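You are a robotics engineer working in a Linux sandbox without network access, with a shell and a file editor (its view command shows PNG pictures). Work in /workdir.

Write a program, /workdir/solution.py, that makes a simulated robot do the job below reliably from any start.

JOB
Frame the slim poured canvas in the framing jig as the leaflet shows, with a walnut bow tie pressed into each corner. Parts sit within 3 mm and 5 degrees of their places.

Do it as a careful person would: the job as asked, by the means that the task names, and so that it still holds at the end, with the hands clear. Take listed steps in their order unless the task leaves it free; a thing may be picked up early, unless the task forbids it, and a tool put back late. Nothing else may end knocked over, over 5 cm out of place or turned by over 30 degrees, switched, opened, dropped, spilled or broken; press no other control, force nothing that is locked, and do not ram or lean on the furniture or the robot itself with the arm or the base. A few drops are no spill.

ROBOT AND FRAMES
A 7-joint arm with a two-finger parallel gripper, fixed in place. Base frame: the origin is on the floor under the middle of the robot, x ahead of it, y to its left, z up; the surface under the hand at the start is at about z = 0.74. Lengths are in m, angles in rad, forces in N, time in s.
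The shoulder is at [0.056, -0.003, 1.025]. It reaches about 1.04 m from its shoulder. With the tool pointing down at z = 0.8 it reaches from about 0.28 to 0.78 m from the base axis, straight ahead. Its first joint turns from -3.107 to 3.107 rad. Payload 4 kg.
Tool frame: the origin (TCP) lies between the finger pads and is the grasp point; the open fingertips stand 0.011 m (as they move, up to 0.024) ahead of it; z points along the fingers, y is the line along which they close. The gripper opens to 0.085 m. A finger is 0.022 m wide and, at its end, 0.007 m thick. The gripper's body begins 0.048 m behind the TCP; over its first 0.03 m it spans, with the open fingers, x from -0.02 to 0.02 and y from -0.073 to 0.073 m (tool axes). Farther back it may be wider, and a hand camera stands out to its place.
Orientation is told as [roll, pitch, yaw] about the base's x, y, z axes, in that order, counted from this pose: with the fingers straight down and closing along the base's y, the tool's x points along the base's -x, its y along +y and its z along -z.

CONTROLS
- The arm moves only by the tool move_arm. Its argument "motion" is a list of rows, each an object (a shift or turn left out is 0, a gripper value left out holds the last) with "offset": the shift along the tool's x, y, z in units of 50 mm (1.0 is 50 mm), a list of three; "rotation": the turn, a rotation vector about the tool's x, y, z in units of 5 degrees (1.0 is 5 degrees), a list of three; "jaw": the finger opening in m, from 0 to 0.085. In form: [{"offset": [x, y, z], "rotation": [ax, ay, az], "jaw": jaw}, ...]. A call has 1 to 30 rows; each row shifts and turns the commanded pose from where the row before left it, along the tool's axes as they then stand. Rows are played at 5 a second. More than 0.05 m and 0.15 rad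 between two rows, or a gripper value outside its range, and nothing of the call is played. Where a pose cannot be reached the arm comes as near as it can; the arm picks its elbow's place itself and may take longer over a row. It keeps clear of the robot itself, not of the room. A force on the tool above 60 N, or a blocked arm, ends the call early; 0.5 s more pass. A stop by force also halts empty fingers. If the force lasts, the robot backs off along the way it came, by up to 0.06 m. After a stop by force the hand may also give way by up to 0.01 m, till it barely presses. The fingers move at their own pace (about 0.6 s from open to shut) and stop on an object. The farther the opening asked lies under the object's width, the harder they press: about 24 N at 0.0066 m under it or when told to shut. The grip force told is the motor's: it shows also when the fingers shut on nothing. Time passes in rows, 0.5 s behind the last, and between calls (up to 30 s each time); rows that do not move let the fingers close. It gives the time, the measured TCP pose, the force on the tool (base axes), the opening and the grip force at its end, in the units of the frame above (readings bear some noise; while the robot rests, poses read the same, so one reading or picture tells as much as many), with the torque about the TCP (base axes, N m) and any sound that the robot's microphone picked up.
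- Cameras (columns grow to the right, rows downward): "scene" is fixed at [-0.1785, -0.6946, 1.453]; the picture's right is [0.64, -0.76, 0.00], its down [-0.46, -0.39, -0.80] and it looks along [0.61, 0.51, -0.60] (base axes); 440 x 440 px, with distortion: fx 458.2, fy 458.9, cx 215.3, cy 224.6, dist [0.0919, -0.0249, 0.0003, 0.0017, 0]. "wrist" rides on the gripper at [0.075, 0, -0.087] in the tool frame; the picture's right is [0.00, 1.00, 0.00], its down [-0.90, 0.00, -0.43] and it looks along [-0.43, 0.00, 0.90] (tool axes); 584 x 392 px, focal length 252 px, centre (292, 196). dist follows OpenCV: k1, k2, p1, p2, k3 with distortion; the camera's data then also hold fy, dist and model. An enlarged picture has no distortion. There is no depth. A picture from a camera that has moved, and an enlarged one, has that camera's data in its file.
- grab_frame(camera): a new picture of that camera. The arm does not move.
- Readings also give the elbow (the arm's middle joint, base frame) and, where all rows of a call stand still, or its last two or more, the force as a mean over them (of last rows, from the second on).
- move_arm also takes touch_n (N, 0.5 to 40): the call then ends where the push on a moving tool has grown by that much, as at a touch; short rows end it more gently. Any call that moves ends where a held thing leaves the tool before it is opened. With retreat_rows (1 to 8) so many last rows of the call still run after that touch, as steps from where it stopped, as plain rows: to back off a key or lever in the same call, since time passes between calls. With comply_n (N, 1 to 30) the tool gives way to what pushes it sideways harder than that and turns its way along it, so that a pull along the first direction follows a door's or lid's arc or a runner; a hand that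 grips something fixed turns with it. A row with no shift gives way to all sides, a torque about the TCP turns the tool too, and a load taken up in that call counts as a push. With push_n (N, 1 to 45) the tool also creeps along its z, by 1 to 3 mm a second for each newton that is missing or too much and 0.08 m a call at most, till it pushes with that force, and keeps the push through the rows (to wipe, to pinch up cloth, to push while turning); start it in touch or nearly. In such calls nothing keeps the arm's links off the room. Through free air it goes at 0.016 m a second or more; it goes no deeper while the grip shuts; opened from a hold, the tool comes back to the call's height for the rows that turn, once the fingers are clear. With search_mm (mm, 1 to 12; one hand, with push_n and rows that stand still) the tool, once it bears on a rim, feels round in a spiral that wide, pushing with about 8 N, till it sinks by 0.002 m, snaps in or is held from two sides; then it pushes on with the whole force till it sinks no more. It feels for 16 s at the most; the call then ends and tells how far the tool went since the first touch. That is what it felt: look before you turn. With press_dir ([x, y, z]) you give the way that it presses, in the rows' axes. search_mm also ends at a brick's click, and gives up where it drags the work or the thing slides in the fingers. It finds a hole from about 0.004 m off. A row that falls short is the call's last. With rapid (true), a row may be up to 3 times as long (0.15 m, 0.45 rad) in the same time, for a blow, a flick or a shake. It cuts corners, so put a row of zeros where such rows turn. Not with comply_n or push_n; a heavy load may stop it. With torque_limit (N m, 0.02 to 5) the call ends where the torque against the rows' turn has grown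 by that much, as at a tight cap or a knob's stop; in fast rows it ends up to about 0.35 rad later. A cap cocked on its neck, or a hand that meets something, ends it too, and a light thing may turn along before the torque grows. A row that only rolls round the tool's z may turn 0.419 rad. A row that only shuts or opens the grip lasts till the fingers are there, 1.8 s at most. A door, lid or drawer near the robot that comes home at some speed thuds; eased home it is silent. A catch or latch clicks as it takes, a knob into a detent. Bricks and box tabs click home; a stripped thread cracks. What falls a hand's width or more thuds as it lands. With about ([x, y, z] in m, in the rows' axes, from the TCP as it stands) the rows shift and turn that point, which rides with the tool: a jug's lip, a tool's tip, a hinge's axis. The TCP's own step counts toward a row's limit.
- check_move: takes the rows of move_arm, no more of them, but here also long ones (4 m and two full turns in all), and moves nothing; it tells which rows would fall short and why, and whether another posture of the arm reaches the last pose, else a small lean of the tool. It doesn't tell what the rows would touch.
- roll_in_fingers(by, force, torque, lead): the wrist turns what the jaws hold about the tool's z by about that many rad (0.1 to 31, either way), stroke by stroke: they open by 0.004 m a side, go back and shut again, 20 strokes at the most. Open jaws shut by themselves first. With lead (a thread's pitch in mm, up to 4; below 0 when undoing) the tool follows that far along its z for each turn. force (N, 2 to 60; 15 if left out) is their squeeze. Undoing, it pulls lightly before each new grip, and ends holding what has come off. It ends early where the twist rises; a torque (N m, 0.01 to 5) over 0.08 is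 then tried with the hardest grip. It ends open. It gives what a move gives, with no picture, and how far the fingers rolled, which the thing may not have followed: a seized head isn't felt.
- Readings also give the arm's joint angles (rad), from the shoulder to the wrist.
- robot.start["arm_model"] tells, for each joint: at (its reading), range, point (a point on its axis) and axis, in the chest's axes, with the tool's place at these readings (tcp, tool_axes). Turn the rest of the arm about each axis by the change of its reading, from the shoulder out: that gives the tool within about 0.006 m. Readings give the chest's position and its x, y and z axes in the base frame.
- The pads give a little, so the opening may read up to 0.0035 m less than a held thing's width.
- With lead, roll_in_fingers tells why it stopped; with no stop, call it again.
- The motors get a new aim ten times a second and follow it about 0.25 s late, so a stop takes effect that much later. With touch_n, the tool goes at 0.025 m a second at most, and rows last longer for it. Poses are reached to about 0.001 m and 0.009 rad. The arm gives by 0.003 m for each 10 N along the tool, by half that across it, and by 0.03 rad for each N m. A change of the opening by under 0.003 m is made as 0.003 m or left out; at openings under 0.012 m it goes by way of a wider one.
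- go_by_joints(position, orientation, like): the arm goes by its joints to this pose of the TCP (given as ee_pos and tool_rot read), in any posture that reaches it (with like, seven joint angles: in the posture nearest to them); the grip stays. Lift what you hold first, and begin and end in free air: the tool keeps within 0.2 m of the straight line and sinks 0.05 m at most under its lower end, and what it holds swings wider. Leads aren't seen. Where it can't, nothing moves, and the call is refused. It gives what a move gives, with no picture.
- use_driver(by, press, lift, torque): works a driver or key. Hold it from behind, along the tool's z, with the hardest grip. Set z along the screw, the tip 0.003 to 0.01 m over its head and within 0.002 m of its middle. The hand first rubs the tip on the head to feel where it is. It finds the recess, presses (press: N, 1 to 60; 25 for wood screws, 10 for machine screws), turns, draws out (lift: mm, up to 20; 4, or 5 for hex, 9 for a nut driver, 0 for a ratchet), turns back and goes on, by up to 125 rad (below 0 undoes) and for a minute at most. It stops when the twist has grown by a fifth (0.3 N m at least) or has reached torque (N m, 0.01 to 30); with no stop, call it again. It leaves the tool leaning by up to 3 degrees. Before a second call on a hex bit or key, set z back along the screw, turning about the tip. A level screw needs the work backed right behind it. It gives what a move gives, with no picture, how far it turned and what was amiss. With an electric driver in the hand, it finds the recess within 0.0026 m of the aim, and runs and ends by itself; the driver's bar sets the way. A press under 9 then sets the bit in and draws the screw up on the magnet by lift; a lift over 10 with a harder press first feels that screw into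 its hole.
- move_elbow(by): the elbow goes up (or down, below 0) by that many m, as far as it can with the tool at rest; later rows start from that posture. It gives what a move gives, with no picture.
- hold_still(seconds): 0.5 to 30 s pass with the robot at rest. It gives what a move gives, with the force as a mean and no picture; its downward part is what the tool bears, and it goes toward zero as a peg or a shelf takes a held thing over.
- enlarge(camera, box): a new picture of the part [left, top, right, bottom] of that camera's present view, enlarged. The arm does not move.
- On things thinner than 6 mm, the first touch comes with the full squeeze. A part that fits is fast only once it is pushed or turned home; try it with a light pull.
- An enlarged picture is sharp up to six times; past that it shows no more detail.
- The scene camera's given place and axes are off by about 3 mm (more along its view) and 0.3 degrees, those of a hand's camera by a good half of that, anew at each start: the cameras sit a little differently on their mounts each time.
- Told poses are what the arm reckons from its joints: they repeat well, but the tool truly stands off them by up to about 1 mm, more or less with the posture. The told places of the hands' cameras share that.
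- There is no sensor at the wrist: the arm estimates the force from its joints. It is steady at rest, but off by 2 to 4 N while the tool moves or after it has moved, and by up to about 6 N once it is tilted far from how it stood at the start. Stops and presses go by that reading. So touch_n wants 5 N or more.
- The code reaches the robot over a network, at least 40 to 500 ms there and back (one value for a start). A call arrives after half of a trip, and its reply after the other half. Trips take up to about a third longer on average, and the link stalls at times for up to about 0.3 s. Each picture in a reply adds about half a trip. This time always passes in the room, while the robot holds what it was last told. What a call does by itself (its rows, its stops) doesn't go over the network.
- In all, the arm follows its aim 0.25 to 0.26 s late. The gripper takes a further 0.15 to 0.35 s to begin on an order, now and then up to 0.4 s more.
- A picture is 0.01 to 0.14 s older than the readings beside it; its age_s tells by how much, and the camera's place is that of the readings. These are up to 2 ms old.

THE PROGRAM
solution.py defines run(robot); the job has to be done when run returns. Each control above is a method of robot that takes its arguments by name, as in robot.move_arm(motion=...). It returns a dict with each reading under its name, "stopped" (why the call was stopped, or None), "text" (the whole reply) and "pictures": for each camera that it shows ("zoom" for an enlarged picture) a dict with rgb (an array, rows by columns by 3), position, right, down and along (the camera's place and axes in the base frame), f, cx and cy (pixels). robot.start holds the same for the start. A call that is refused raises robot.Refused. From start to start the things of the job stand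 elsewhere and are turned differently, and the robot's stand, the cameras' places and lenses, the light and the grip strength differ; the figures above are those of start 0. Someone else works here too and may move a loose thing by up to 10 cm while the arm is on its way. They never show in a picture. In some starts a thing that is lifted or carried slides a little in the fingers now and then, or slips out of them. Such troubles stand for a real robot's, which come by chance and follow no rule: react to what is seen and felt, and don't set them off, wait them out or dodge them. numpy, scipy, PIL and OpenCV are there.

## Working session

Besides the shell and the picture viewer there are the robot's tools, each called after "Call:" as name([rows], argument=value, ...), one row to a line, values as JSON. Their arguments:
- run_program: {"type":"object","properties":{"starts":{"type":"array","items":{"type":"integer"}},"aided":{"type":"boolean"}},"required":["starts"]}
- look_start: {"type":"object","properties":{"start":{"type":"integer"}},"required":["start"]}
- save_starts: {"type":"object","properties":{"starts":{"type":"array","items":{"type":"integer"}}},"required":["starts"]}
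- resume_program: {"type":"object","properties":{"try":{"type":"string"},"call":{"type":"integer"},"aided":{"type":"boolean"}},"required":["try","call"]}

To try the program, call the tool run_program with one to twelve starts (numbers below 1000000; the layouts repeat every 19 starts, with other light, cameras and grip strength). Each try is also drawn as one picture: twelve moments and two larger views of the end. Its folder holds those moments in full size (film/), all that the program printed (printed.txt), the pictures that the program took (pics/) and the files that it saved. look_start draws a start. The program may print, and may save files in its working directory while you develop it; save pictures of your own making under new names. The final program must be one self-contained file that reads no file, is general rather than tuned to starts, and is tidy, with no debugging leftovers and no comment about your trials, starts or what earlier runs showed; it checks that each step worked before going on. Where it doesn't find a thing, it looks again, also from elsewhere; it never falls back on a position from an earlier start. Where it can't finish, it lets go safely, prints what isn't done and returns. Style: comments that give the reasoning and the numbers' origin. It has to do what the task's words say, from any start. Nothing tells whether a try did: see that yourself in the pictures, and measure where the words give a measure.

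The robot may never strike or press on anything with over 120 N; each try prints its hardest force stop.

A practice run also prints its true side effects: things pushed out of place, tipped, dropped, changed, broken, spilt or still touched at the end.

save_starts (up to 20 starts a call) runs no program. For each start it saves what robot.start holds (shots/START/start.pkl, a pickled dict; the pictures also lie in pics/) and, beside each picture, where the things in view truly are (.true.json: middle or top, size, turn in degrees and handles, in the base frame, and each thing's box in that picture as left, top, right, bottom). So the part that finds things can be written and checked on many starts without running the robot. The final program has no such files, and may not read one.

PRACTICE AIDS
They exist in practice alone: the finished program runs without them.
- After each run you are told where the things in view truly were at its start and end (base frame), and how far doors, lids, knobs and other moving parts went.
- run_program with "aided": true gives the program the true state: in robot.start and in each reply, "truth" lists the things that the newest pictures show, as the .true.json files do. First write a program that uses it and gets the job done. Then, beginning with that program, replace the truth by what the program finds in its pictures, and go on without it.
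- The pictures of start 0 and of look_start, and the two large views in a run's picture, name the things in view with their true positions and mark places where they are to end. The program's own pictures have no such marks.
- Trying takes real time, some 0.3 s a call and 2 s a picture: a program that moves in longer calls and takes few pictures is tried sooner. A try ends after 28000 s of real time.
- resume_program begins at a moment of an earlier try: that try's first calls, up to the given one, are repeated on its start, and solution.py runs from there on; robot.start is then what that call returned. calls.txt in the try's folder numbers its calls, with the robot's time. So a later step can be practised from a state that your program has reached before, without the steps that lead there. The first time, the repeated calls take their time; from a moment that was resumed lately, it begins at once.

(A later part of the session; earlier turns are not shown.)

```bash
cd /workdir && ls && wc -l src/*.py && cat src/1_shapes.py
```

```text
dev
m1.png
m2.png
m3.png
m4.png
mont.py
pics
runs
shots
solution.py
src
src_v1
start0
  314 src/1_shapes.py
  475 src/2_vision.py
  158 src/3_arm.py
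  168 src/4_room.py
  596 src/5_job.py
 1711 total
"""Frame the slim poured canvas in the framing jig.

The leaflet's order is: two long bars, two short bars, four bow ties, the canvas.
Every part is found with the wrist camera by fitting its edges, and is measured again
in the fingers, in the same picture as its place, because the fits (0.4 mm for a bar,
0.2 mm for a tie) are finer than the arm's and the camera's told poses.
"""
import functools
import itertools
from dataclasses import dataclass

import cv2
import numpy as np
from numpy.linalg import inv, norm
from scipy import ndimage
from scipy.spatial import ConvexHull, cKDTree
from scipy.spatial.transform import Rotation

MM = 0.001
DEG = np.pi / 180
TABLE_Z = 0.74


# ---------------------------------------------------------------------------------------
# Poses (4 x 4 matrices)
# ---------------------------------------------------------------------------------------

def rigid(position=(0, 0, 0), turn=(0, 0, 0)):
    """The pose with this position and rotation vector."""
    pose = np.eye(4)
    pose[:3, :3] = Rotation.from_rotvec(turn).as_matrix()
    pose[:3, 3] = position
    return pose


def level(x=0.0, y=0.0, z=0.0, yaw=0.0):
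    return rigid((x, y, z), (0, 0, yaw))


def lifted(pose, by):
    return level(z=by) @ pose


def turn_between(a, b):
    """The rotation vector from one unit vector to another that is less than 90 degrees off."""
    axis = np.cross(a, b)
    return axis / np.sinc(np.arcsin(min(norm(axis), 1)) / np.pi)


def place(pose, points):
    return np.asarray(points) @ pose[:3, :3].T + pose[:3, 3]


def difference(pose, other):
    """Shift and rotation vector that lead from pose to other, in the axes of pose."""
    step = inv(pose) @ other
    return np.r_[step[:3, 3], Rotation.from_matrix(step[:3, :3]).as_rotvec()]


def yaw_of(pose):
    return np.arctan2(pose[1, 0], pose[0, 0])


def wrap(angle, period=2 * np.pi):
    return (angle + period / 2) % period - period / 2


# ---------------------------------------------------------------------------------------
# Shapes. Outer sizes are those of the kit; the details were measured by fitting these
# same models to enlarged pictures from several sides. All are given in mm.
# ---------------------------------------------------------------------------------------

class Shape:
    """Sharp edges to be seen, and convex lumps that hide edges and take up room."""

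    def __init__(self, edges, lumps):
        self.edges = np.array(edges, float).reshape(-1, 2, 3) * MM
        self.lumps = [np.array(lump, float) * MM for lump in lumps]
        self.faces = [np.unique(ConvexHull(lump).equations.round(7), axis=0)
                      for lump in self.lumps]
        self.corners = np.vstack(self.lumps)


def raised(outline, z):
    return [(x, y, z) for x, y in outline]


def loop(points):
    return list(zip(points, points[1:] + points[:1]))


def prism(outline, low, high):
    return raised(outline, low) + raised(outline, high)


def rectangle(half_x, half_y, x=0.0, y=0.0):
    return [(x + i * half_x, y + j * half_y) for i, j in ((1, 1), (-1, 1), (-1, -1), (1, -1))]


BAR_WIDTH, BAR_HEIGHT, LEDGE_HEIGHT = 32, 18, 6
POCKET_DEPTH = 12
# Half a pocket's rim, as (into the bar, along the mitre).
POCKET_RIM = [(0, -3.4), (10.3, -6.28), (10.3, 6.28), (0, 3.4)]
TIE_LENGTH, TIE_WIDTH, TIE_HEIGHT = 20, 12, 14
CANVAS_LENGTH, CANVAS_WIDTH, CANVAS_HEIGHT = 160, 54, 20
BOARD_HEIGHT, STOP_HEIGHT = 12, 9
# The pockets' middles in the finished frame (230 x 124 mm), half a bar's width inside it.
CORNER_X, CORNER_Y = 99, 46


def bar_shape(pocket_x):
    """Origin under the middle of the top; x along the bar, y toward its ledge."""
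    def end(side):
        mitre = np.array([-side, 1]) / np.sqrt(2)
        inward = np.array([-side, -1]) / np.sqrt(2)
        middle = np.array([side * (pocket_x - 0.2), 0])
        pocket = [middle + deep * inward + along * mitre for deep, along in POCKET_RIM]
        tip, wall, ledge = (middle + np.array([-side, 1]) * y for y in (-16, 16, 28))
        return [tuple(point) for point in (tip, *pocket, wall, ledge)]

    a, b = end(1), end(-1)
    top, floor = BAR_HEIGHT, BAR_HEIGHT - POCKET_DEPTH
    foot = [a[0], a[6], b[6], b[0]]
    edges = loop(raised(a[:6] + b[5::-1], top)) + loop(raised(foot, 0))
    edges += loop(raised([a[5], a[6], b[6], b[5]], LEDGE_HEIGHT))
    lumps = [prism(foot, 0, floor), prism([a[5], a[6], b[6], b[5]], 0, LEDGE_HEIGHT)]
    lumps += [prism([a[i], a[j], b[j], b[i]], 0, top) for i, j in ((0, 2), (2, 3), (3, 5))]
    for e in (a, b):
        edges += [prism([e[0]], 0, top), prism([e[5]], LEDGE_HEIGHT, top)]
        lumps += [prism(e[:3], 0, top), prism(e[3:6], 0, top)]
    return Shape(edges, lumps)


def pocket_shape():
    """One bar's half of a pocket, in the frame of the tie that sits in it."""
    return Shape(loop(raised(POCKET_RIM, POCKET_DEPTH))[:3], [prism(POCKET_RIM, 0, POCKET_DEPTH)])


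def tie_shape():
    """Origin under the middle, x along it. Both faces have a chamfer 0.5 wide and 1 high."""
    def ring(inset, z):
        x, end, neck = TIE_LENGTH / 2 - inset, TIE_WIDTH / 2 - inset, 3.2 - inset
        return raised([(x, end), (0, neck), (-x, end), (-x, -end), (0, -neck), (x, -end)], z)

    rings = [ring(0.5, 0), ring(0, 1), ring(0, TIE_HEIGHT - 1), ring(0.5, TIE_HEIGHT)]
    points = np.vstack(rings)
    edges = sum(map(loop, rings), []) + list(zip(rings[1], rings[2]))
    return Shape(edges, [points[points[:, 0] >= 0], points[points[:, 0] <= 0]])


def canvas_shape():
    """Origin under the middle, x toward the red end. Its edges are rounded off over a height
    of 1 and the paint runs on round them, so only the outline below the rounding shows."""
    rings = [raised(rectangle(CANVAS_LENGTH / 2 - inset, CANVAS_WIDTH / 2 - inset), z)
             for inset, z in ((2, 0), (0, 1), (0, CANVAS_HEIGHT - 1), (2, CANVAS_HEIGHT))]
    return Shape(loop(rings[1]) + loop(rings[2]) + list(zip(rings[1], rings[2])), [sum(rings, [])])


def jig_shape():
    """Origin in the middle of the board's top, x along it: a centre plate and eight stops."""
    edges = loop(raised(rectangle(144.55, 84.55), 0))
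    lumps = [prism(rectangle(145, 85), -BOARD_HEIGHT, 0)]
    blocks = [(0, 0, 70.5, 17.55, 5, 2, 3)]
    for i, j in itertools.product((1, -1), repeat=2):
        blocks += [(93 * i, 68.4 * j, 17, 6, STOP_HEIGHT, 2.5, 4),
                   (121.4 * i, 44 * j, 6, 13, STOP_HEIGHT, 2.5, 4)]
    for x, y, half_x, half_y, height, bevel, bevel_height in blocks:
        outline = rectangle(half_x, half_y, x, y)
        rings = [raised(outline, 0), raised(outline, height - bevel_height),
                 raised(rectangle(half_x - bevel, half_y - bevel, x, y), height)]
        edges += sum(map(loop, rings), [])
        lumps.append(sum(rings, []))
    return Shape(edges, lumps)


LEAFLET_LEAN = 28 * DEG
# The card's outline and its three dark drawings, as (leftward, up the card).
LEAFLET_CARD = rectangle(210, 151, 0, 151)
LEAFLET_DRAWINGS = [rectangle(69, 41, -131, 68),
                    [(62, 115), (-50, 81), (-18, 32), (92, 69)],
                    [(173, 233), (102, 210), (122, 179), (193, 203)]]


def on_leaflet(outline):
    return [(up * np.sin(LEAFLET_LEAN), left, up * np.cos(LEAFLET_LEAN)) for left, up in outline]


def leaflet_shape():
    """Origin in the middle of its foot, x away from the reader; solid down to the table."""
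    card = on_leaflet(LEAFLET_CARD)
    edges = sum((loop(on_leaflet(outline)) for outline in [LEAFLET_CARD] + LEAFLET_DRAWINGS), [])
    return Shape(edges, [card + [(x + 20, y, 0) for x, y, _ in card]])


LONG, SHORT, TIE, CANVAS = "long bar", "short bar", "bow tie", "canvas"
JIG, LEAFLET, POCKET = "jig", "leaflet", "pocket"
SHAPES = {LONG: bar_shape(CORNER_X), SHORT: bar_shape(CORNER_Y), TIE: tie_shape(),
          CANVAS: canvas_shape(), JIG: jig_shape(), LEAFLET: leaflet_shape(),
          POCKET: pocket_shape()}
KIT = {LONG: 2, SHORT: 2, TIE: 4, CANVAS: 1}


@dataclass(eq=False)
class Thing:
    kind: str
    pose: np.ndarray

    @property
    def shape(self):
        return SHAPES[self.kind]

    @property
    def corners(self):
        return place(self.pose, self.shape.corners)

    @property
    def middle(self):
        corners = self.shape.corners
        return place(self.pose, (corners.min(0) + corners.max(0)) / 2)

    def lumps(self):
        return [place(self.pose, lump) for lump in self.shape.lumps]

    def turned(self, turn):
        """The thing turned about its middle by this rotation vector."""
        return Thing(self.kind, rigid(self.middle, turn) @ rigid(-self.middle) @ self.pose)

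    def standing(self, z):
        """The thing shifted up or down until its lowest corner is at this height."""
        return Thing(self.kind, lifted(self.pose, z - self.corners[:, 2].min()))

    def misfit(self, pose):
        """How far its corners are from where they would be at this pose, at the most."""
        return norm(self.corners - place(pose, self.shape.corners), axis=1).max()

    def overlaps(self, others):
        """Whether it would lie inside other things, so that it can't truly be there."""
        middles = [lump.mean(0) for lump in self.lumps()]
        inside = [(place(inv(other.pose), middles) @ faces[:, :3].T + faces[:, 3]).max(1) < 0
                  for other in others for faces in other.shape.faces]
        return np.any(inside, axis=0).mean() > 0.3


def stances(kind):
    """The ways in which a part comes to rest. A tie may fall on its side or on its end."""
    turns = [(0, 0, 0), (np.pi / 2, 0, 0), (0, np.pi / 2, 0)][:3 if kind == TIE else 1]
    return [Thing(kind, np.eye(4)).turned(turn) for turn in turns]


@functools.lru_cache(maxsize=None)
def skin(shape):
    """Points all over a shape, closer together than a finger is thick (or, on the leaflet,
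    than the margin that is kept from it)."""
    spacing = (8 if shape is SHAPES[LEAFLET] else 2.5) * MM
    points = []
    for lump in shape.lumps:
        for a, b, c in lump[ConvexHull(lump).simplices]:
            n = int(1.5 * max(norm(b - a), norm(c - a), norm(c - b)) / spacing) + 1
            i, j = np.triu_indices(n + 1)
            points.append(a + np.outer(i, b - a) / n + np.outer(n - j, c - a) / n)
    points = np.vstack(points)
    return points[np.unique(np.round(points / spacing), axis=0, return_index=True)[1]]


def surfaces(things):
    return np.vstack([place(thing.pose, skin(thing.shape)) for thing in things])


def rested(thing, others):
    """The thing, which stands about level, lowered on to the table and the others: it tilts
    on to the plane over them that is lowest under its middle."""
    corners, middle = thing.corners, thing.middle
    rim = ConvexHull(corners[:, :2]).equations
    points = surfaces(others)
    points = points[(points[:, :2] @ rim[:, :2].T + rim[:, 2]).max(1) < -1 * MM]
    ground = raised(corners[:, :2], TABLE_Z) + [(*middle[:2], 0)]
    planes = ConvexHull(np.vstack([points, ground])).equations
    planes = planes[planes[:, 2] > 0.5]
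    heights = -(planes[:, :2] @ middle[:2] + planes[:, 3]) / planes[:, 2]
    normal, offset = planes[heights.argmin(), :3], planes[heights.argmin(), 3]
    # A body rests on the face that looks down most nearly; here that is along one of its axes.
    axes = np.vstack([thing.pose[:3, :3].T, -thing.pose[:3, :3].T])
    thing = thing.turned(turn_between(axes[axes[:, 2].argmax()], normal))
    return Thing(thing.kind, lifted(thing.pose, -(thing.corners @ normal + offset).min() / normal[2]))


def tip_ahead(opening):
    """How far the fingertips stand ahead of the TCP: they swing on links of 57 mm, from
    24 mm (shut) to 11 mm (open), as felt against the table."""
    link = 57.15 * MM
    return 24.4 * MM - link + np.sqrt(link ** 2 - (opening / 2 - 5.7 * MM) ** 2)


def finger_lumps(opening):
    """Pads, their backings and the links, in the tool frame."""
    y, tip = opening / MM / 2, tip_ahead(opening) / MM
    one_side = [
        [(11, y, tip), (11, y + 7.5, tip), (11, y, tip - 38), (11, y + 7.5, tip - 38)],
        [(8, y + 7, tip - 4), (8, y + 13, tip - 4), (9, y + 7, tip - 40), (9, y + 22, tip - 40)],
        [(20, y, tip - 38), (20, y + 30, tip - 40), (20, 58 + 0.36 * y, -52),
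         (20, 58 + 0.36 * y, -90), (20, 4, -72), (20, 4, -90)]]
    return [np.array([(i * a, side * b, c) for a, b, c in lump for i in (1, -1)]) * MM
            for lump in one_side for side in (1, -1)]


PALM = np.array(prism(rectangle(20, 30), -90, -48)) * MM
# Behind the palm: the wrist, the camera, a box opposite to it and the arm's own camera head.
WRIST_LUMPS = [np.array(lump) * MM for lump in (
    prism([(47 * np.cos(a), 47 * np.sin(a)) for a in np.arange(12) * 30 * DEG], -350, -72),
    prism(rectangle(36, 18, 66), -125, -78),
    prism(rectangle(16, 22, -48), -130, -78),
    prism(rectangle(22, 47, 52), -175, -132))]
```

```bash
cd /workdir && cat src/2_vision.py
```

```text
# ---------------------------------------------------------------------------------------
# Pictures
# ---------------------------------------------------------------------------------------

def paint_over(canvas, points, value=1):
    """Fill the convex hull of these (column, row) points."""
    hull = cv2.convexHull(np.round(np.clip(points, -3e4, 3e4) * 8).astype(np.int32))
    cv2.fillConvexPoly(canvas, hull, value, shift=3)


def grown(mask, cells):
    size = 2 * int(round(cells)) + 1
    return cv2.dilate(mask, cv2.getStructuringElement(cv2.MORPH_ELLIPSE, (size, size)))


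def told_pose(shot):
    pose = rigid(shot["position"])
    axes = np.column_stack([shot["right"], shot["down"], shot["along"]])
    pose[:3, :3] = Rotation.from_matrix(axes).as_matrix()
    return pose


@dataclass
class Camera:
    mount: np.ndarray   # its told pose in the tool frame
    error: np.ndarray   # its true pose in its told frame
    grey: np.ndarray    # the bare table's colour, which stands for light and colour cast


class Picture:
    def __init__(self, shot, camera, opening):
        self.rgb = shot["rgb"].astype(np.float32)
        self.size = np.array(self.rgb.shape[1::-1])
        self.focal = shot["f"]
        self.centre = np.array([shot["cx"], shot["cy"]]) - 0.5
        self.told, self.camera = told_pose(shot), camera
        self.tool = self.told @ inv(camera.mount)
        hand = np.zeros(self.rgb.shape[:2], np.uint8)
        for lump in finger_lumps(opening) + [PALM]:
            paint_over(hand, self.pixels(place(self.tool, lump)))
        # The links are drawn roughly: keep 0.012 rad (1.5 mm at the fingers) away from them.
        self.clear = 1 - grown(hand, 0.012 * self.focal)
        self.known_colours = None

    @property
    def pose(self):
        return self.told @ self.camera.error

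    def project(self, seen):
        """Pixels of points in the camera's frame."""
        return self.centre + self.focal * seen[..., :2] / np.maximum(seen[..., 2:], 1e-4)

    def pixels(self, points):
        return self.project(place(inv(self.pose), points))

    def shows(self, pixels, border=0):
        inside = ((pixels >= border) & (pixels <= self.size - 1 - border)).all(-1)
        column, row = np.clip(pixels, 0, self.size - 1).astype(int).T
        return inside & (self.clear[row, column] > 0)

    def colour(self, name):
        """Where the picture has this material. The limits are on log ratios against the
        table: pine reads red 0.2 and yellow 0.35, walnut 0.28 and 0.17 and is dark."""
        if self.known_colours is None:
            logs = np.log((cv2.GaussianBlur(self.rgb, (0, 0), 0.7) + 4) / (self.camera.grey + 4))
            red, yellow = logs[..., 0] - logs[..., 1], logs[..., 1] - logs[..., 2]
            light = logs.mean(2)
            table = (abs(red) < 0.09) & (abs(yellow) < 0.12) & (abs(light + 0.1) < 0.45)
            pine = (red > 0.09) & (red < 0.45) & (yellow > 0.18) & (yellow > red)
            self.known_colours = {
                "other": ~table, "pine": pine, "paint": (red > 0.03) & ~table & ~pine,
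                "walnut": ((red > 0.11) & (red < 0.55) & (yellow > -0.03) & (yellow < red)
                           & (light < -0.2)),
                "red": (red > 0.6) & (yellow > -0.2) & (light > -0.4),
                "blue": (red < -0.2) & (yellow < -0.15)}
        return self.known_colours[name]

    def warp(self, image, origin, step_u, step_v, size):
        """The image as it falls on the plane origin + column * step_u + row * step_v."""
        to_camera = inv(self.pose)
        plane = np.column_stack([to_camera[:3, :3] @ step_u, to_camera[:3, :3] @ step_v,
                                 place(to_camera, origin)])
        lens = np.array([[self.focal, 0, self.centre[0]], [0, self.focal, self.centre[1]],
                         [0, 0, 1]])
        out = cv2.warpPerspective(image.astype(np.float32), lens @ plane, size,
                                  flags=cv2.INTER_LINEAR | cv2.WARP_INVERSE_MAP)
        depth = (plane[2, 0] * np.arange(size[0]) + plane[2, 2]
                 + plane[2, 1] * np.arange(size[1])[:, None])
        return out * (depth > 0)

    def outline(self, things):
        mask = np.zeros_like(self.clear)
        for thing in things:
            for lump in thing.lumps():
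                seen = place(inv(self.pose), lump)
                if seen[:, 2].max() > 0.02:
                    seen[:, 2] = np.maximum(seen[:, 2], 0.02)
                    paint_over(mask, self.project(seen))
        return mask


class Plan:
    """A grid over the table: columns along x, rows along y."""

    def __init__(self, low, high, cell):
        self.low, self.cell = np.array(low, float), cell
        self.size = tuple(int(n) for n in np.ceil((np.array(high) - low) / cell))

    def empty(self, dtype=np.float32):
        return np.zeros(self.size[::-1], dtype)

    def cells(self, points):
        return (np.asarray(points)[..., :2] - self.low) / self.cell

    def point(self, column, row):
        return self.low + self.cell * np.array([column, row])

    def read(self, grid, points):
        index = np.clip(np.rint(self.cells(points)).astype(int), 0, np.array(self.size) - 1)
        return grid[index[..., 1], index[..., 0]]

    def warp(self, picture, image, z):
        return picture.warp(image, np.r_[self.low, z], (self.cell, 0, 0), (0, self.cell, 0),
                            self.size)

    def mosaic(self, pictures, colour, low, high, known=()):
        """The share of the pictures that show this colour both at the low and at the high
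        level, known things aside: so a thing between these levels leaves just its footprint."""
        votes, voters = self.empty(), self.empty()
        for picture in pictures:
            mask = picture.colour(colour) * picture.clear * (1 - picture.outline(known))
            votes += self.warp(picture, mask, low) * self.warp(picture, mask, high)
            voters += (self.warp(picture, picture.clear, low)
                       * self.warp(picture, picture.clear, high))
        return votes / np.maximum(voters, 1)


# ---------------------------------------------------------------------------------------
# Fitting a shape's edges to pictures
# ---------------------------------------------------------------------------------------

def hidden(points, eye, things):
    """Which points have one of the things between them and the eye."""
    covered = np.zeros(len(points), bool)
    for thing in things:
        start = place(inv(thing.pose), points)
        ray = place(inv(thing.pose), eye) - start
        for faces in thing.shape.faces:
            # A skin of 0.05 mm keeps a lump from hiding its own edges.
            outside, rate = start @ faces[:, :3].T + faces[:, 3] + 0.05 * MM, ray @ faces[:, :3].T
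            crossing = -outside / np.where(rate == 0, 1e-12, rate)
            enter = np.where(rate < 0, crossing, 0).max(1)
            covered |= np.maximum(enter, 0) < np.where(rate >= 0, crossing, 1).min(1)
    return covered


def edge_samples(picture, thing, others):
    """Points along the visible edges: in the thing's frame, as pixels, the direction of
    their edge in the picture, and whether no other edge runs within 3 pixels."""
    edges = thing.shape.edges
    ends = picture.pixels(place(thing.pose, edges))
    lengths = norm(ends[:, 1] - ends[:, 0], axis=1)
    counts = np.minimum(lengths / 4, 150).astype(int)
    edge = np.repeat(np.arange(len(edges)), counts)
    share = np.concatenate([np.arange(1, n + 1) / (n + 1) for n in counts])
    points = edges[edge, 0] + share[:, None] * (edges[edge, 1] - edges[edge, 0])
    world = place(thing.pose, points)
    pixels = picture.pixels(world)
    keep = picture.shows(pixels, border=5)
    keep[keep] = ~hidden(world[keep], picture.pose[:3, 3], [thing, *others])
    edge, points, pixels = edge[keep], points[keep], pixels[keep]
    along = (ends[edge, 1] - ends[edge, 0]) / lengths[edge, None]
    i, j = cKDTree(pixels).query_pairs(4.5, output_type="ndarray").T
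    gap = pixels[i] - pixels[j]
    gap = abs(gap[:, 0] * along[i, 1] - gap[:, 1] * along[i, 0])
    crowded = (edge[i] != edge[j]) & (gap > 0.6) & (gap < 3)
    alone = np.ones(len(points), bool)
    alone[i[crowded]] = alone[j[crowded]] = False
    return points, pixels, along, alone


def edge_offsets(picture, pixels, along, reach):
    """How far the likeliest edge within reach lies across each sample (NaN: there is none)."""
    across = along[:, ::-1] * (1, -1)
    steps = np.arange(-reach - 4, reach + 4.1, 0.5)
    grid = (pixels[:, None, None] + steps[:, None, None] * across[:, None, None]
            + np.arange(-3, 4)[:, None] * along[:, None, None]).astype(np.float32)
    grid = grid.reshape(len(pixels), -1, 2)
    strips = cv2.remap(picture.rgb, grid, None, cv2.INTER_LINEAR, borderMode=cv2.BORDER_REPLICATE)
    profiles = strips.reshape(len(pixels), len(steps), -1, 3).mean(2)
    slope = 2 * norm(ndimage.gaussian_filter1d(profiles, 1.5, axis=1, order=1), axis=2)
    # The flat parts of the profiles tell how steep the grain alone is.
    least = max(2.0, 3 * np.percentile(slope, 25))
    before, here, after = slope[:, :-2], slope[:, 1:-1], slope[:, 2:]
    steps = steps[1:-1]
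    peak = (here > before) & (here >= after) & (here > least) & (abs(steps) <= reach)
    merit = peak * np.minimum(here, 6 * least) * np.exp(-(steps / reach) ** 2)
    best = np.arange(len(pixels)), merit.argmax(1)
    bend = np.minimum(before[best] - 2 * here[best] + after[best], -1e-6)
    offsets = steps[best[1]] + 0.25 * (before[best] - after[best]) / bend
    return np.where(peak[best], offsets, np.nan), across


def edge_equations(picture, thing, others, reach):
    """Offsets (pixels), their weights, and how they change with a small shift and turn of the
    thing (in its own axes) and of the camera."""
    points, pixels, along, alone = edge_samples(picture, thing, others)
    if len(points) == 0:
        return np.zeros(0), np.zeros(0), np.zeros((0, 12))
    offsets, across = edge_offsets(picture, pixels, along, reach)
    to_camera = inv(picture.pose) @ thing.pose
    seen = place(to_camera, points)
    pull = np.c_[across, -(across * seen[:, :2]).sum(1) / seen[:, 2]] * picture.focal / seen[:, 2:]
    own = pull @ to_camera[:3, :3]
    change = np.c_[own, np.cross(points, own), -pull, -np.cross(seen, pull)]
    return offsets, np.where(alone, 1.0, 0.1), change


@dataclass
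class Fit:
    pose: np.ndarray
    support: float   # the share of the visible edges that the pictures bear out
    seen: int        # the number of samples on visible edges


def spread(x=0.0, y=0.0, z=0.0, roll=0.0, pitch=0.0, yaw=0.0):
    """How far a pose may be off along and about the base's axes, in mm and degrees."""
    return np.maximum(np.r_[np.array([x, y, z]) * MM, np.array([roll, pitch, yaw]) * DEG], 1e-6)


def fit_edges(thing, pictures, doubt, others=(), reach=6, axes=np.eye(4), camera_doubt=None):
    """Move the thing until its edges lie on those in the pictures.

    doubt is the spread of its pose along and about these axes; reach is how many pixels
    its edges may be off. With camera_doubt the camera's mounting error is fitted too.
    """
    camera = pictures[0].camera
    thing = Thing(thing.kind, thing.pose.copy())
    first, first_error = thing.pose.copy(), camera.error.copy()
    turn = np.kron(np.eye(2), axes[:3, :3].T @ first[:3, :3])
    prior = np.zeros((12, 12))
    prior[:6, :6] = turn.T @ np.diag(doubt ** -2.0) @ turn
    prior[6:, 6:] = np.diag((spread() if camera_doubt is None else camera_doubt) ** -2.0)
    for within in [r for r in (24, 16, 11, 8, 6, 4, 3) if r <= reach] + [3, 2, 2]:
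        offsets, weights, change = (np.concatenate(part) for part in zip(
            *(edge_equations(picture, thing, others, within) for picture in pictures)))
        found = ~np.isnan(offsets)
        if found.sum() < 12:
            return Fit(first, 0.0, len(offsets))
        gone = np.r_[difference(first, thing.pose), difference(first_error, camera.error)]
        step = np.zeros(12)
        for _ in range(6):
            left = offsets[found] - change[found] @ step
            weighted = change[found].T * weights[found] / (1 + (4 * left / within) ** 2)
            step = np.linalg.solve(weighted @ change[found] + prior,
                                   weighted @ offsets[found] - prior @ gone)
        thing.pose = thing.pose @ rigid(step[:3], step[3:6])
        if camera_doubt is not None:
            camera.error = camera.error @ rigid(step[6:9], step[9:])
    # Where two edges run side by side, only one of them may show.
    borne_out = abs(offsets[found] - change[found] @ step) < np.where(weights[found] < 1, 2.4, 1.2)
    return Fit(thing.pose, weights[found][borne_out].sum() / weights.sum(), len(offsets))


def locate(thing, picture, doubt, others=(), axes=np.eye(4)):
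    """Like fit_edges, where the edges may be too far off to be told from their neighbours:
    poses all over the doubt are tried first, for the one whose edges lie on steep slopes."""
    points, pixels, along, _ = edge_samples(picture, thing, others)
    if len(points) < 12:
        return Fit(thing.pose, 0.0, len(points))
    some = slice(None, None, len(points) // 200 + 1)
    arms, across = points[some] @ thing.pose[:3, :3].T, along[some, ::-1] * (1, -1)

    def projected(steps):
        turns = Rotation.from_rotvec(steps[:, 3:] @ axes[:3, :3].T).as_matrix()
        shifts = thing.pose[:3, 3] + steps[:, :3] @ axes[:3, :3].T
        return picture.pixels(arms @ turns.transpose(0, 2, 1) + shifts[:, None])

    # A grid out to twice the doubt, with steps that move the edges by a few pixels.
    spans = np.sqrt((((projected(np.diag(2 * doubt)) - pixels[some]) * across).sum(2) ** 2).mean(1))
    stride = 2.0
    while np.prod(2 * (spans // stride) + 1) > 8000:
        stride *= 1.2
    grid = np.array(list(itertools.product(
        *(np.arange(-n, n + 1) * 2 / max(n, 1) for n in spans // stride))))
    there = projected(grid * doubt)
    column, row = np.clip(np.rint(there), 0, picture.size - 1).astype(int).transpose(2, 0, 1)
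    slope_x, slope_y = (
        ndimage.gaussian_filter(picture.rgb, (stride / 2, stride / 2, 0), order)[row, column]
        for order in ((0, 1, 0), (1, 0, 0)))
    steep = np.sqrt(norm(slope_x * across[:, :1] + slope_y * across[:, 1:], axis=2))
    shown = picture.shows(there.reshape(-1, 2), border=3).reshape(steep.shape)
    merit = (steep * shown).sum(1) / (shown.sum(1) + 0.3 * len(arms))
    best = grid[(merit * np.exp(-0.01 * (grid ** 2).sum(1))).argmax()] * doubt
    pose = rigid(turn=axes[:3, :3] @ best[3:]) @ thing.pose
    pose[:3, 3] = thing.pose[:3, 3] + axes[:3, :3] @ best[:3]
    return fit_edges(Thing(thing.kind, pose), [picture], doubt, others, 2 * stride, axes)


# ---------------------------------------------------------------------------------------
# Finding things
# ---------------------------------------------------------------------------------------

COLOUR = {LONG: "pine", SHORT: "pine", TIE: "walnut", CANVAS: "paint", JIG: "blue"}
WORKSPACE = (0.1, -0.9), (1.05, 0.8)


def match_outline(plan, belief, thing, yaws, count=1):
    """The best places for the thing's footprint in a map of its colour, as (score, pose).
    The thing stands at the origin and is tried at each yaw. Full inside and empty around
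    scores 1."""
    radius = norm(thing.shape.corners, axis=1).max()
    border = max(2.5 * MM, 0.05 * radius)
    half = int((radius + border) / plan.cell) + 2
    best, best_yaw = plan.empty() - 1, plan.empty()
    for yaw in yaws:
        stencil = np.zeros((2 * half + 1,) * 2, np.uint8)
        # Of the jig only the plate and the stops are blue.
        for lump in Thing(thing.kind, level(yaw=yaw) @ thing.pose).lumps()[thing.kind == JIG:]:
            paint_over(stencil, lump[:, :2] / plan.cell + half)
        rim = grown(stencil, border / plan.cell) - stencil
        score = cv2.filter2D(belief, -1, stencil / stencil.sum() - 0.7 * rim / rim.sum(),
                             borderType=cv2.BORDER_CONSTANT)
        best_yaw[score > best] = yaw
        best = np.maximum(best, score)
    found = []
    for _ in range(count):
        row, column = np.unravel_index(best.argmax(), best.shape)
        pose = level(*plan.point(column, row), 0, best_yaw[row, column]) @ thing.pose
        found.append((float(best[row, column]), pose))
        # No second thing has its middle inside this one.
        taken = np.zeros(best.shape, np.uint8)
        paint_over(taken, plan.cells(place(pose, thing.shape.corners)))
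        best[grown(taken, 4 * MM / plan.cell) > 0] = -1
    return found


def find_jig(pictures):
    plan, z = Plan(*WORKSPACE, 2 * MM), TABLE_Z + BOARD_HEIGHT * MM
    belief = plan.mosaic(pictures, COLOUR[JIG], z + 2 * MM, z + 5 * MM)
    # Its x is taken toward the robot's left, which is the left in the leaflet's drawings.
    (score, pose), = match_outline(plan, belief, Thing(JIG, level(z=z)), np.arange(0, 180, 2) * DEG)
    fit = fit_edges(Thing(JIG, pose), pictures, spread(9, 9, yaw=5), reach=4)
    return Thing(JIG, fit.pose) if score > 0.4 and fit.support > 0.4 else None


def find_leaflet(pictures):
    """Sweep a leaning plane over the table, for the place where the two large drawings in the
    leaflet's lower row fall on it alike in all pictures. In blue light they are dark all over."""
    cell, span, size = 5 * MM, 0.8, (320, 27)
    stencil = np.ones((size[1], 70), np.float32)
    for drawing in LEAFLET_DRAWINGS:
        paint_over(stencil, np.array(drawing) * MM / cell + (42, 0), 0)
    blues = [cv2.GaussianBlur(np.minimum(picture.rgb[..., 2] / picture.camera.grey[2], 0.9),
                              (0, 0), 1.5) * picture.clear for picture in pictures]
    best = (0.6, None)
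    for yaw, x in itertools.product(np.arange(-32, 33, 4) * DEG, np.arange(0.5, 1.0, 0.008)):
        foot = level(x, 0, TABLE_Z, yaw)
        plane = (place(foot, (0, -span, 0)),
                 *(np.array(on_leaflet([(cell, 0), (0, cell)])) @ foot[:3, :3].T), size)
        blue = sum(picture.warp(image, *plane) for picture, image in zip(pictures, blues))
        views = sum(picture.warp(picture.clear, *plane) for picture in pictures)
        mean = ((blue + 0.07) / (views + 0.1)).astype(np.float32)
        scores = cv2.matchTemplate(mean, stencil, cv2.TM_CCOEFF_NORMED)[0]
        if scores.max() > best[0]:
            best = scores.max(), foot @ level(y=(scores.argmax() + 42) * cell - span)
    if best[1] is None:
        return None
    fit = fit_edges(Thing(LEAFLET, best[1]), pictures, spread(10, 10, yaw=4), reach=8)
    return Thing(LEAFLET, fit.pose) if fit.support > 0.3 else None


def colour_share(pictures, colour, pose, patch):
    """How much of a patch of points (in mm from the pose) has this colour, where it shows."""
    votes = []
    for picture in pictures:
        pixels = picture.pixels(place(pose, patch.reshape(3, -1).T * MM))
        column, row = np.rint(pixels[picture.shows(pixels)]).astype(int).T
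        votes += list(picture.colour(colour)[row, column])
    return sum(votes) / max(len(votes), 1)


def red_end_first(canvas, pictures):
    """The canvas's pose, turned about if need be so that its x points to the red end."""
    patch = np.mgrid[45:76:3, -20:21:4, CANVAS_HEIGHT:CANVAS_HEIGHT + 1]
    return max((canvas.pose, canvas.pose @ level(yaw=np.pi)),
               key=lambda pose: colour_share(pictures, "red", pose, patch))


def shows_tie(pictures, pose):
    """Whether a tie fills the pocket. An empty one shows pine all over; walnut may shine."""
    patch = np.mgrid[-8:9, -2:3, TIE_HEIGHT:TIE_HEIGHT + 1]
    return colour_share(pictures, "pine", pose, patch) < 0.5


def find_parts(pictures, wanted, known):
    """Parts that lie on the table, in pictures from high up; wanted tells how many of each kind."""
    parts = []
    # Real parts score at least 0.6, 0.8, 0.77 and 0.33; other wood and paint stay below these.
    for kind, least in ((CANVAS, 0.42), (LONG, 0.62), (SHORT, 0.68), (TIE, 0.25)):
        if not wanted[kind]:
            continue
        plan = Plan(*WORKSPACE, (1 if kind == TIE else 2) * MM)
        top = TABLE_Z + SHAPES[kind].corners[:, 2].max()
        belief = plan.mosaic(pictures, COLOUR[kind], TABLE_Z + 2 * MM, top - 2 * MM, known + parts)
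        yaws = np.arange(0, 180, 15) if kind == TIE else np.arange(0, 360, 4)
        rated = []
        for score, pose in match_outline(plan, belief, Thing(kind, level(z=TABLE_Z)),
                                         yaws * DEG, count=wanted[kind] + 3):
            if score > least:
                fit = fit_edges(Thing(kind, pose), pictures, spread(5, 5, yaw=10), known + parts,
                                reach=3 if kind == TIE else 4)
                if fit.support > 0.5:
                    rated.append((score + fit.support, Thing(kind, fit.pose)))
        parts += [thing for _, thing in sorted(rated, key=lambda r: -r[0])[:wanted[kind]]]
    for part in parts:
        if part.kind == CANVAS:
            part.pose = red_end_first(part, pictures)
    return parts


def guess_places(kind, pictures, known, plan):
    """Where a part that has fallen may lie, in any stance, as (score, part), the best first."""
    # The frame hides nothing that lies on it, but pine that is seen against it counts half.
    apart = [thing for thing in known if thing.kind not in (JIG, LONG, SHORT)]
    masks = [apart, [thing for thing in known if thing.kind != JIG]][:1 + (COLOUR[kind] == "pine")]
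    yaws = np.arange(0, 180, 15) if kind == TIE else np.arange(0, 360, 4)
    guesses = []
    for foot in (0, BOARD_HEIGHT, BOARD_HEIGHT + LEDGE_HEIGHT, BOARD_HEIGHT + BAR_HEIGHT):
        z = TABLE_Z + foot * MM
        belief = sum(plan.mosaic(pictures, COLOUR[kind], z + 3 * MM, z + 11 * MM, mask)
                     for mask in masks) / len(masks)
        for stance in stances(kind):
            guesses += [(score, Thing(kind, pose)) for score, pose
                        in match_outline(plan, belief, stance.standing(z), yaws * DEG, count=3)]
    return sorted(guesses, key=lambda guess: -guess[0])


def identify(rough, pictures, known):
    """The part that lies about here, in close pictures from several sides, or None."""
    kind = rough.kind
    radius = 2 * norm(rough.corners - rough.middle, axis=1).max() + 20 * MM
    plan = Plan(rough.middle[:2] - radius, rough.middle[:2] + radius, radius / 80)
    guesses = guess_places(kind, pictures, known, plan)
    fits = []
    for score, guess in guesses[:12 if kind == TIE else 5]:
        if score > max(0.2, guesses[0][0] - 0.3):
            for start in (guess, guess.turned((0, 0, np.pi / 2 if kind == TIE else np.pi))):
                fits += [fit_edges(each, pictures, spread(4, 4, 4, 8, 8, 8), known, reach)
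                         for each, reach in ((start, 6), (rested(start, known), 6),
                                             (rested(start, known), 11))]
    fits = [fit for fit in fits if fit.support > 0.5 and not Thing(kind, fit.pose).overlaps(known)]
    if not fits:
        return None
    part = Thing(kind, max(fits, key=lambda fit: fit.support).pose)
    # What lies flat on something has a height that is known better than it is seen.
    flat = rested(part, known)
    if part.misfit(flat.pose) < 2 * MM:
        part.pose = fit_edges(flat, pictures, spread(1, 1, yaw=1), known, reach=4).pose
    if kind == CANVAS:
        part.pose = red_end_first(part, pictures)
    return part


def find_clutter(pictures, known):
    """Points in other people's things: the room that stands out from the table in all pictures,
    from the table up. So wide things come out too high, and flat paint splashes drop out."""
    plan = Plan(*WORKSPACE, 3 * MM)
    standing, points = True, []
    for z in TABLE_Z + np.arange(0, 81, 10) * MM:
        standing &= plan.mosaic(pictures, "other", z, z, known) > 0.8
        rows, columns = np.nonzero(ndimage.binary_opening(standing, np.ones((3, 3))))
        if z > TABLE_Z + 15 * MM:
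            points += [(*plan.point(column, row), z) for row, column in zip(rows, columns)]
    return np.array(points).reshape(-1, 3)
```

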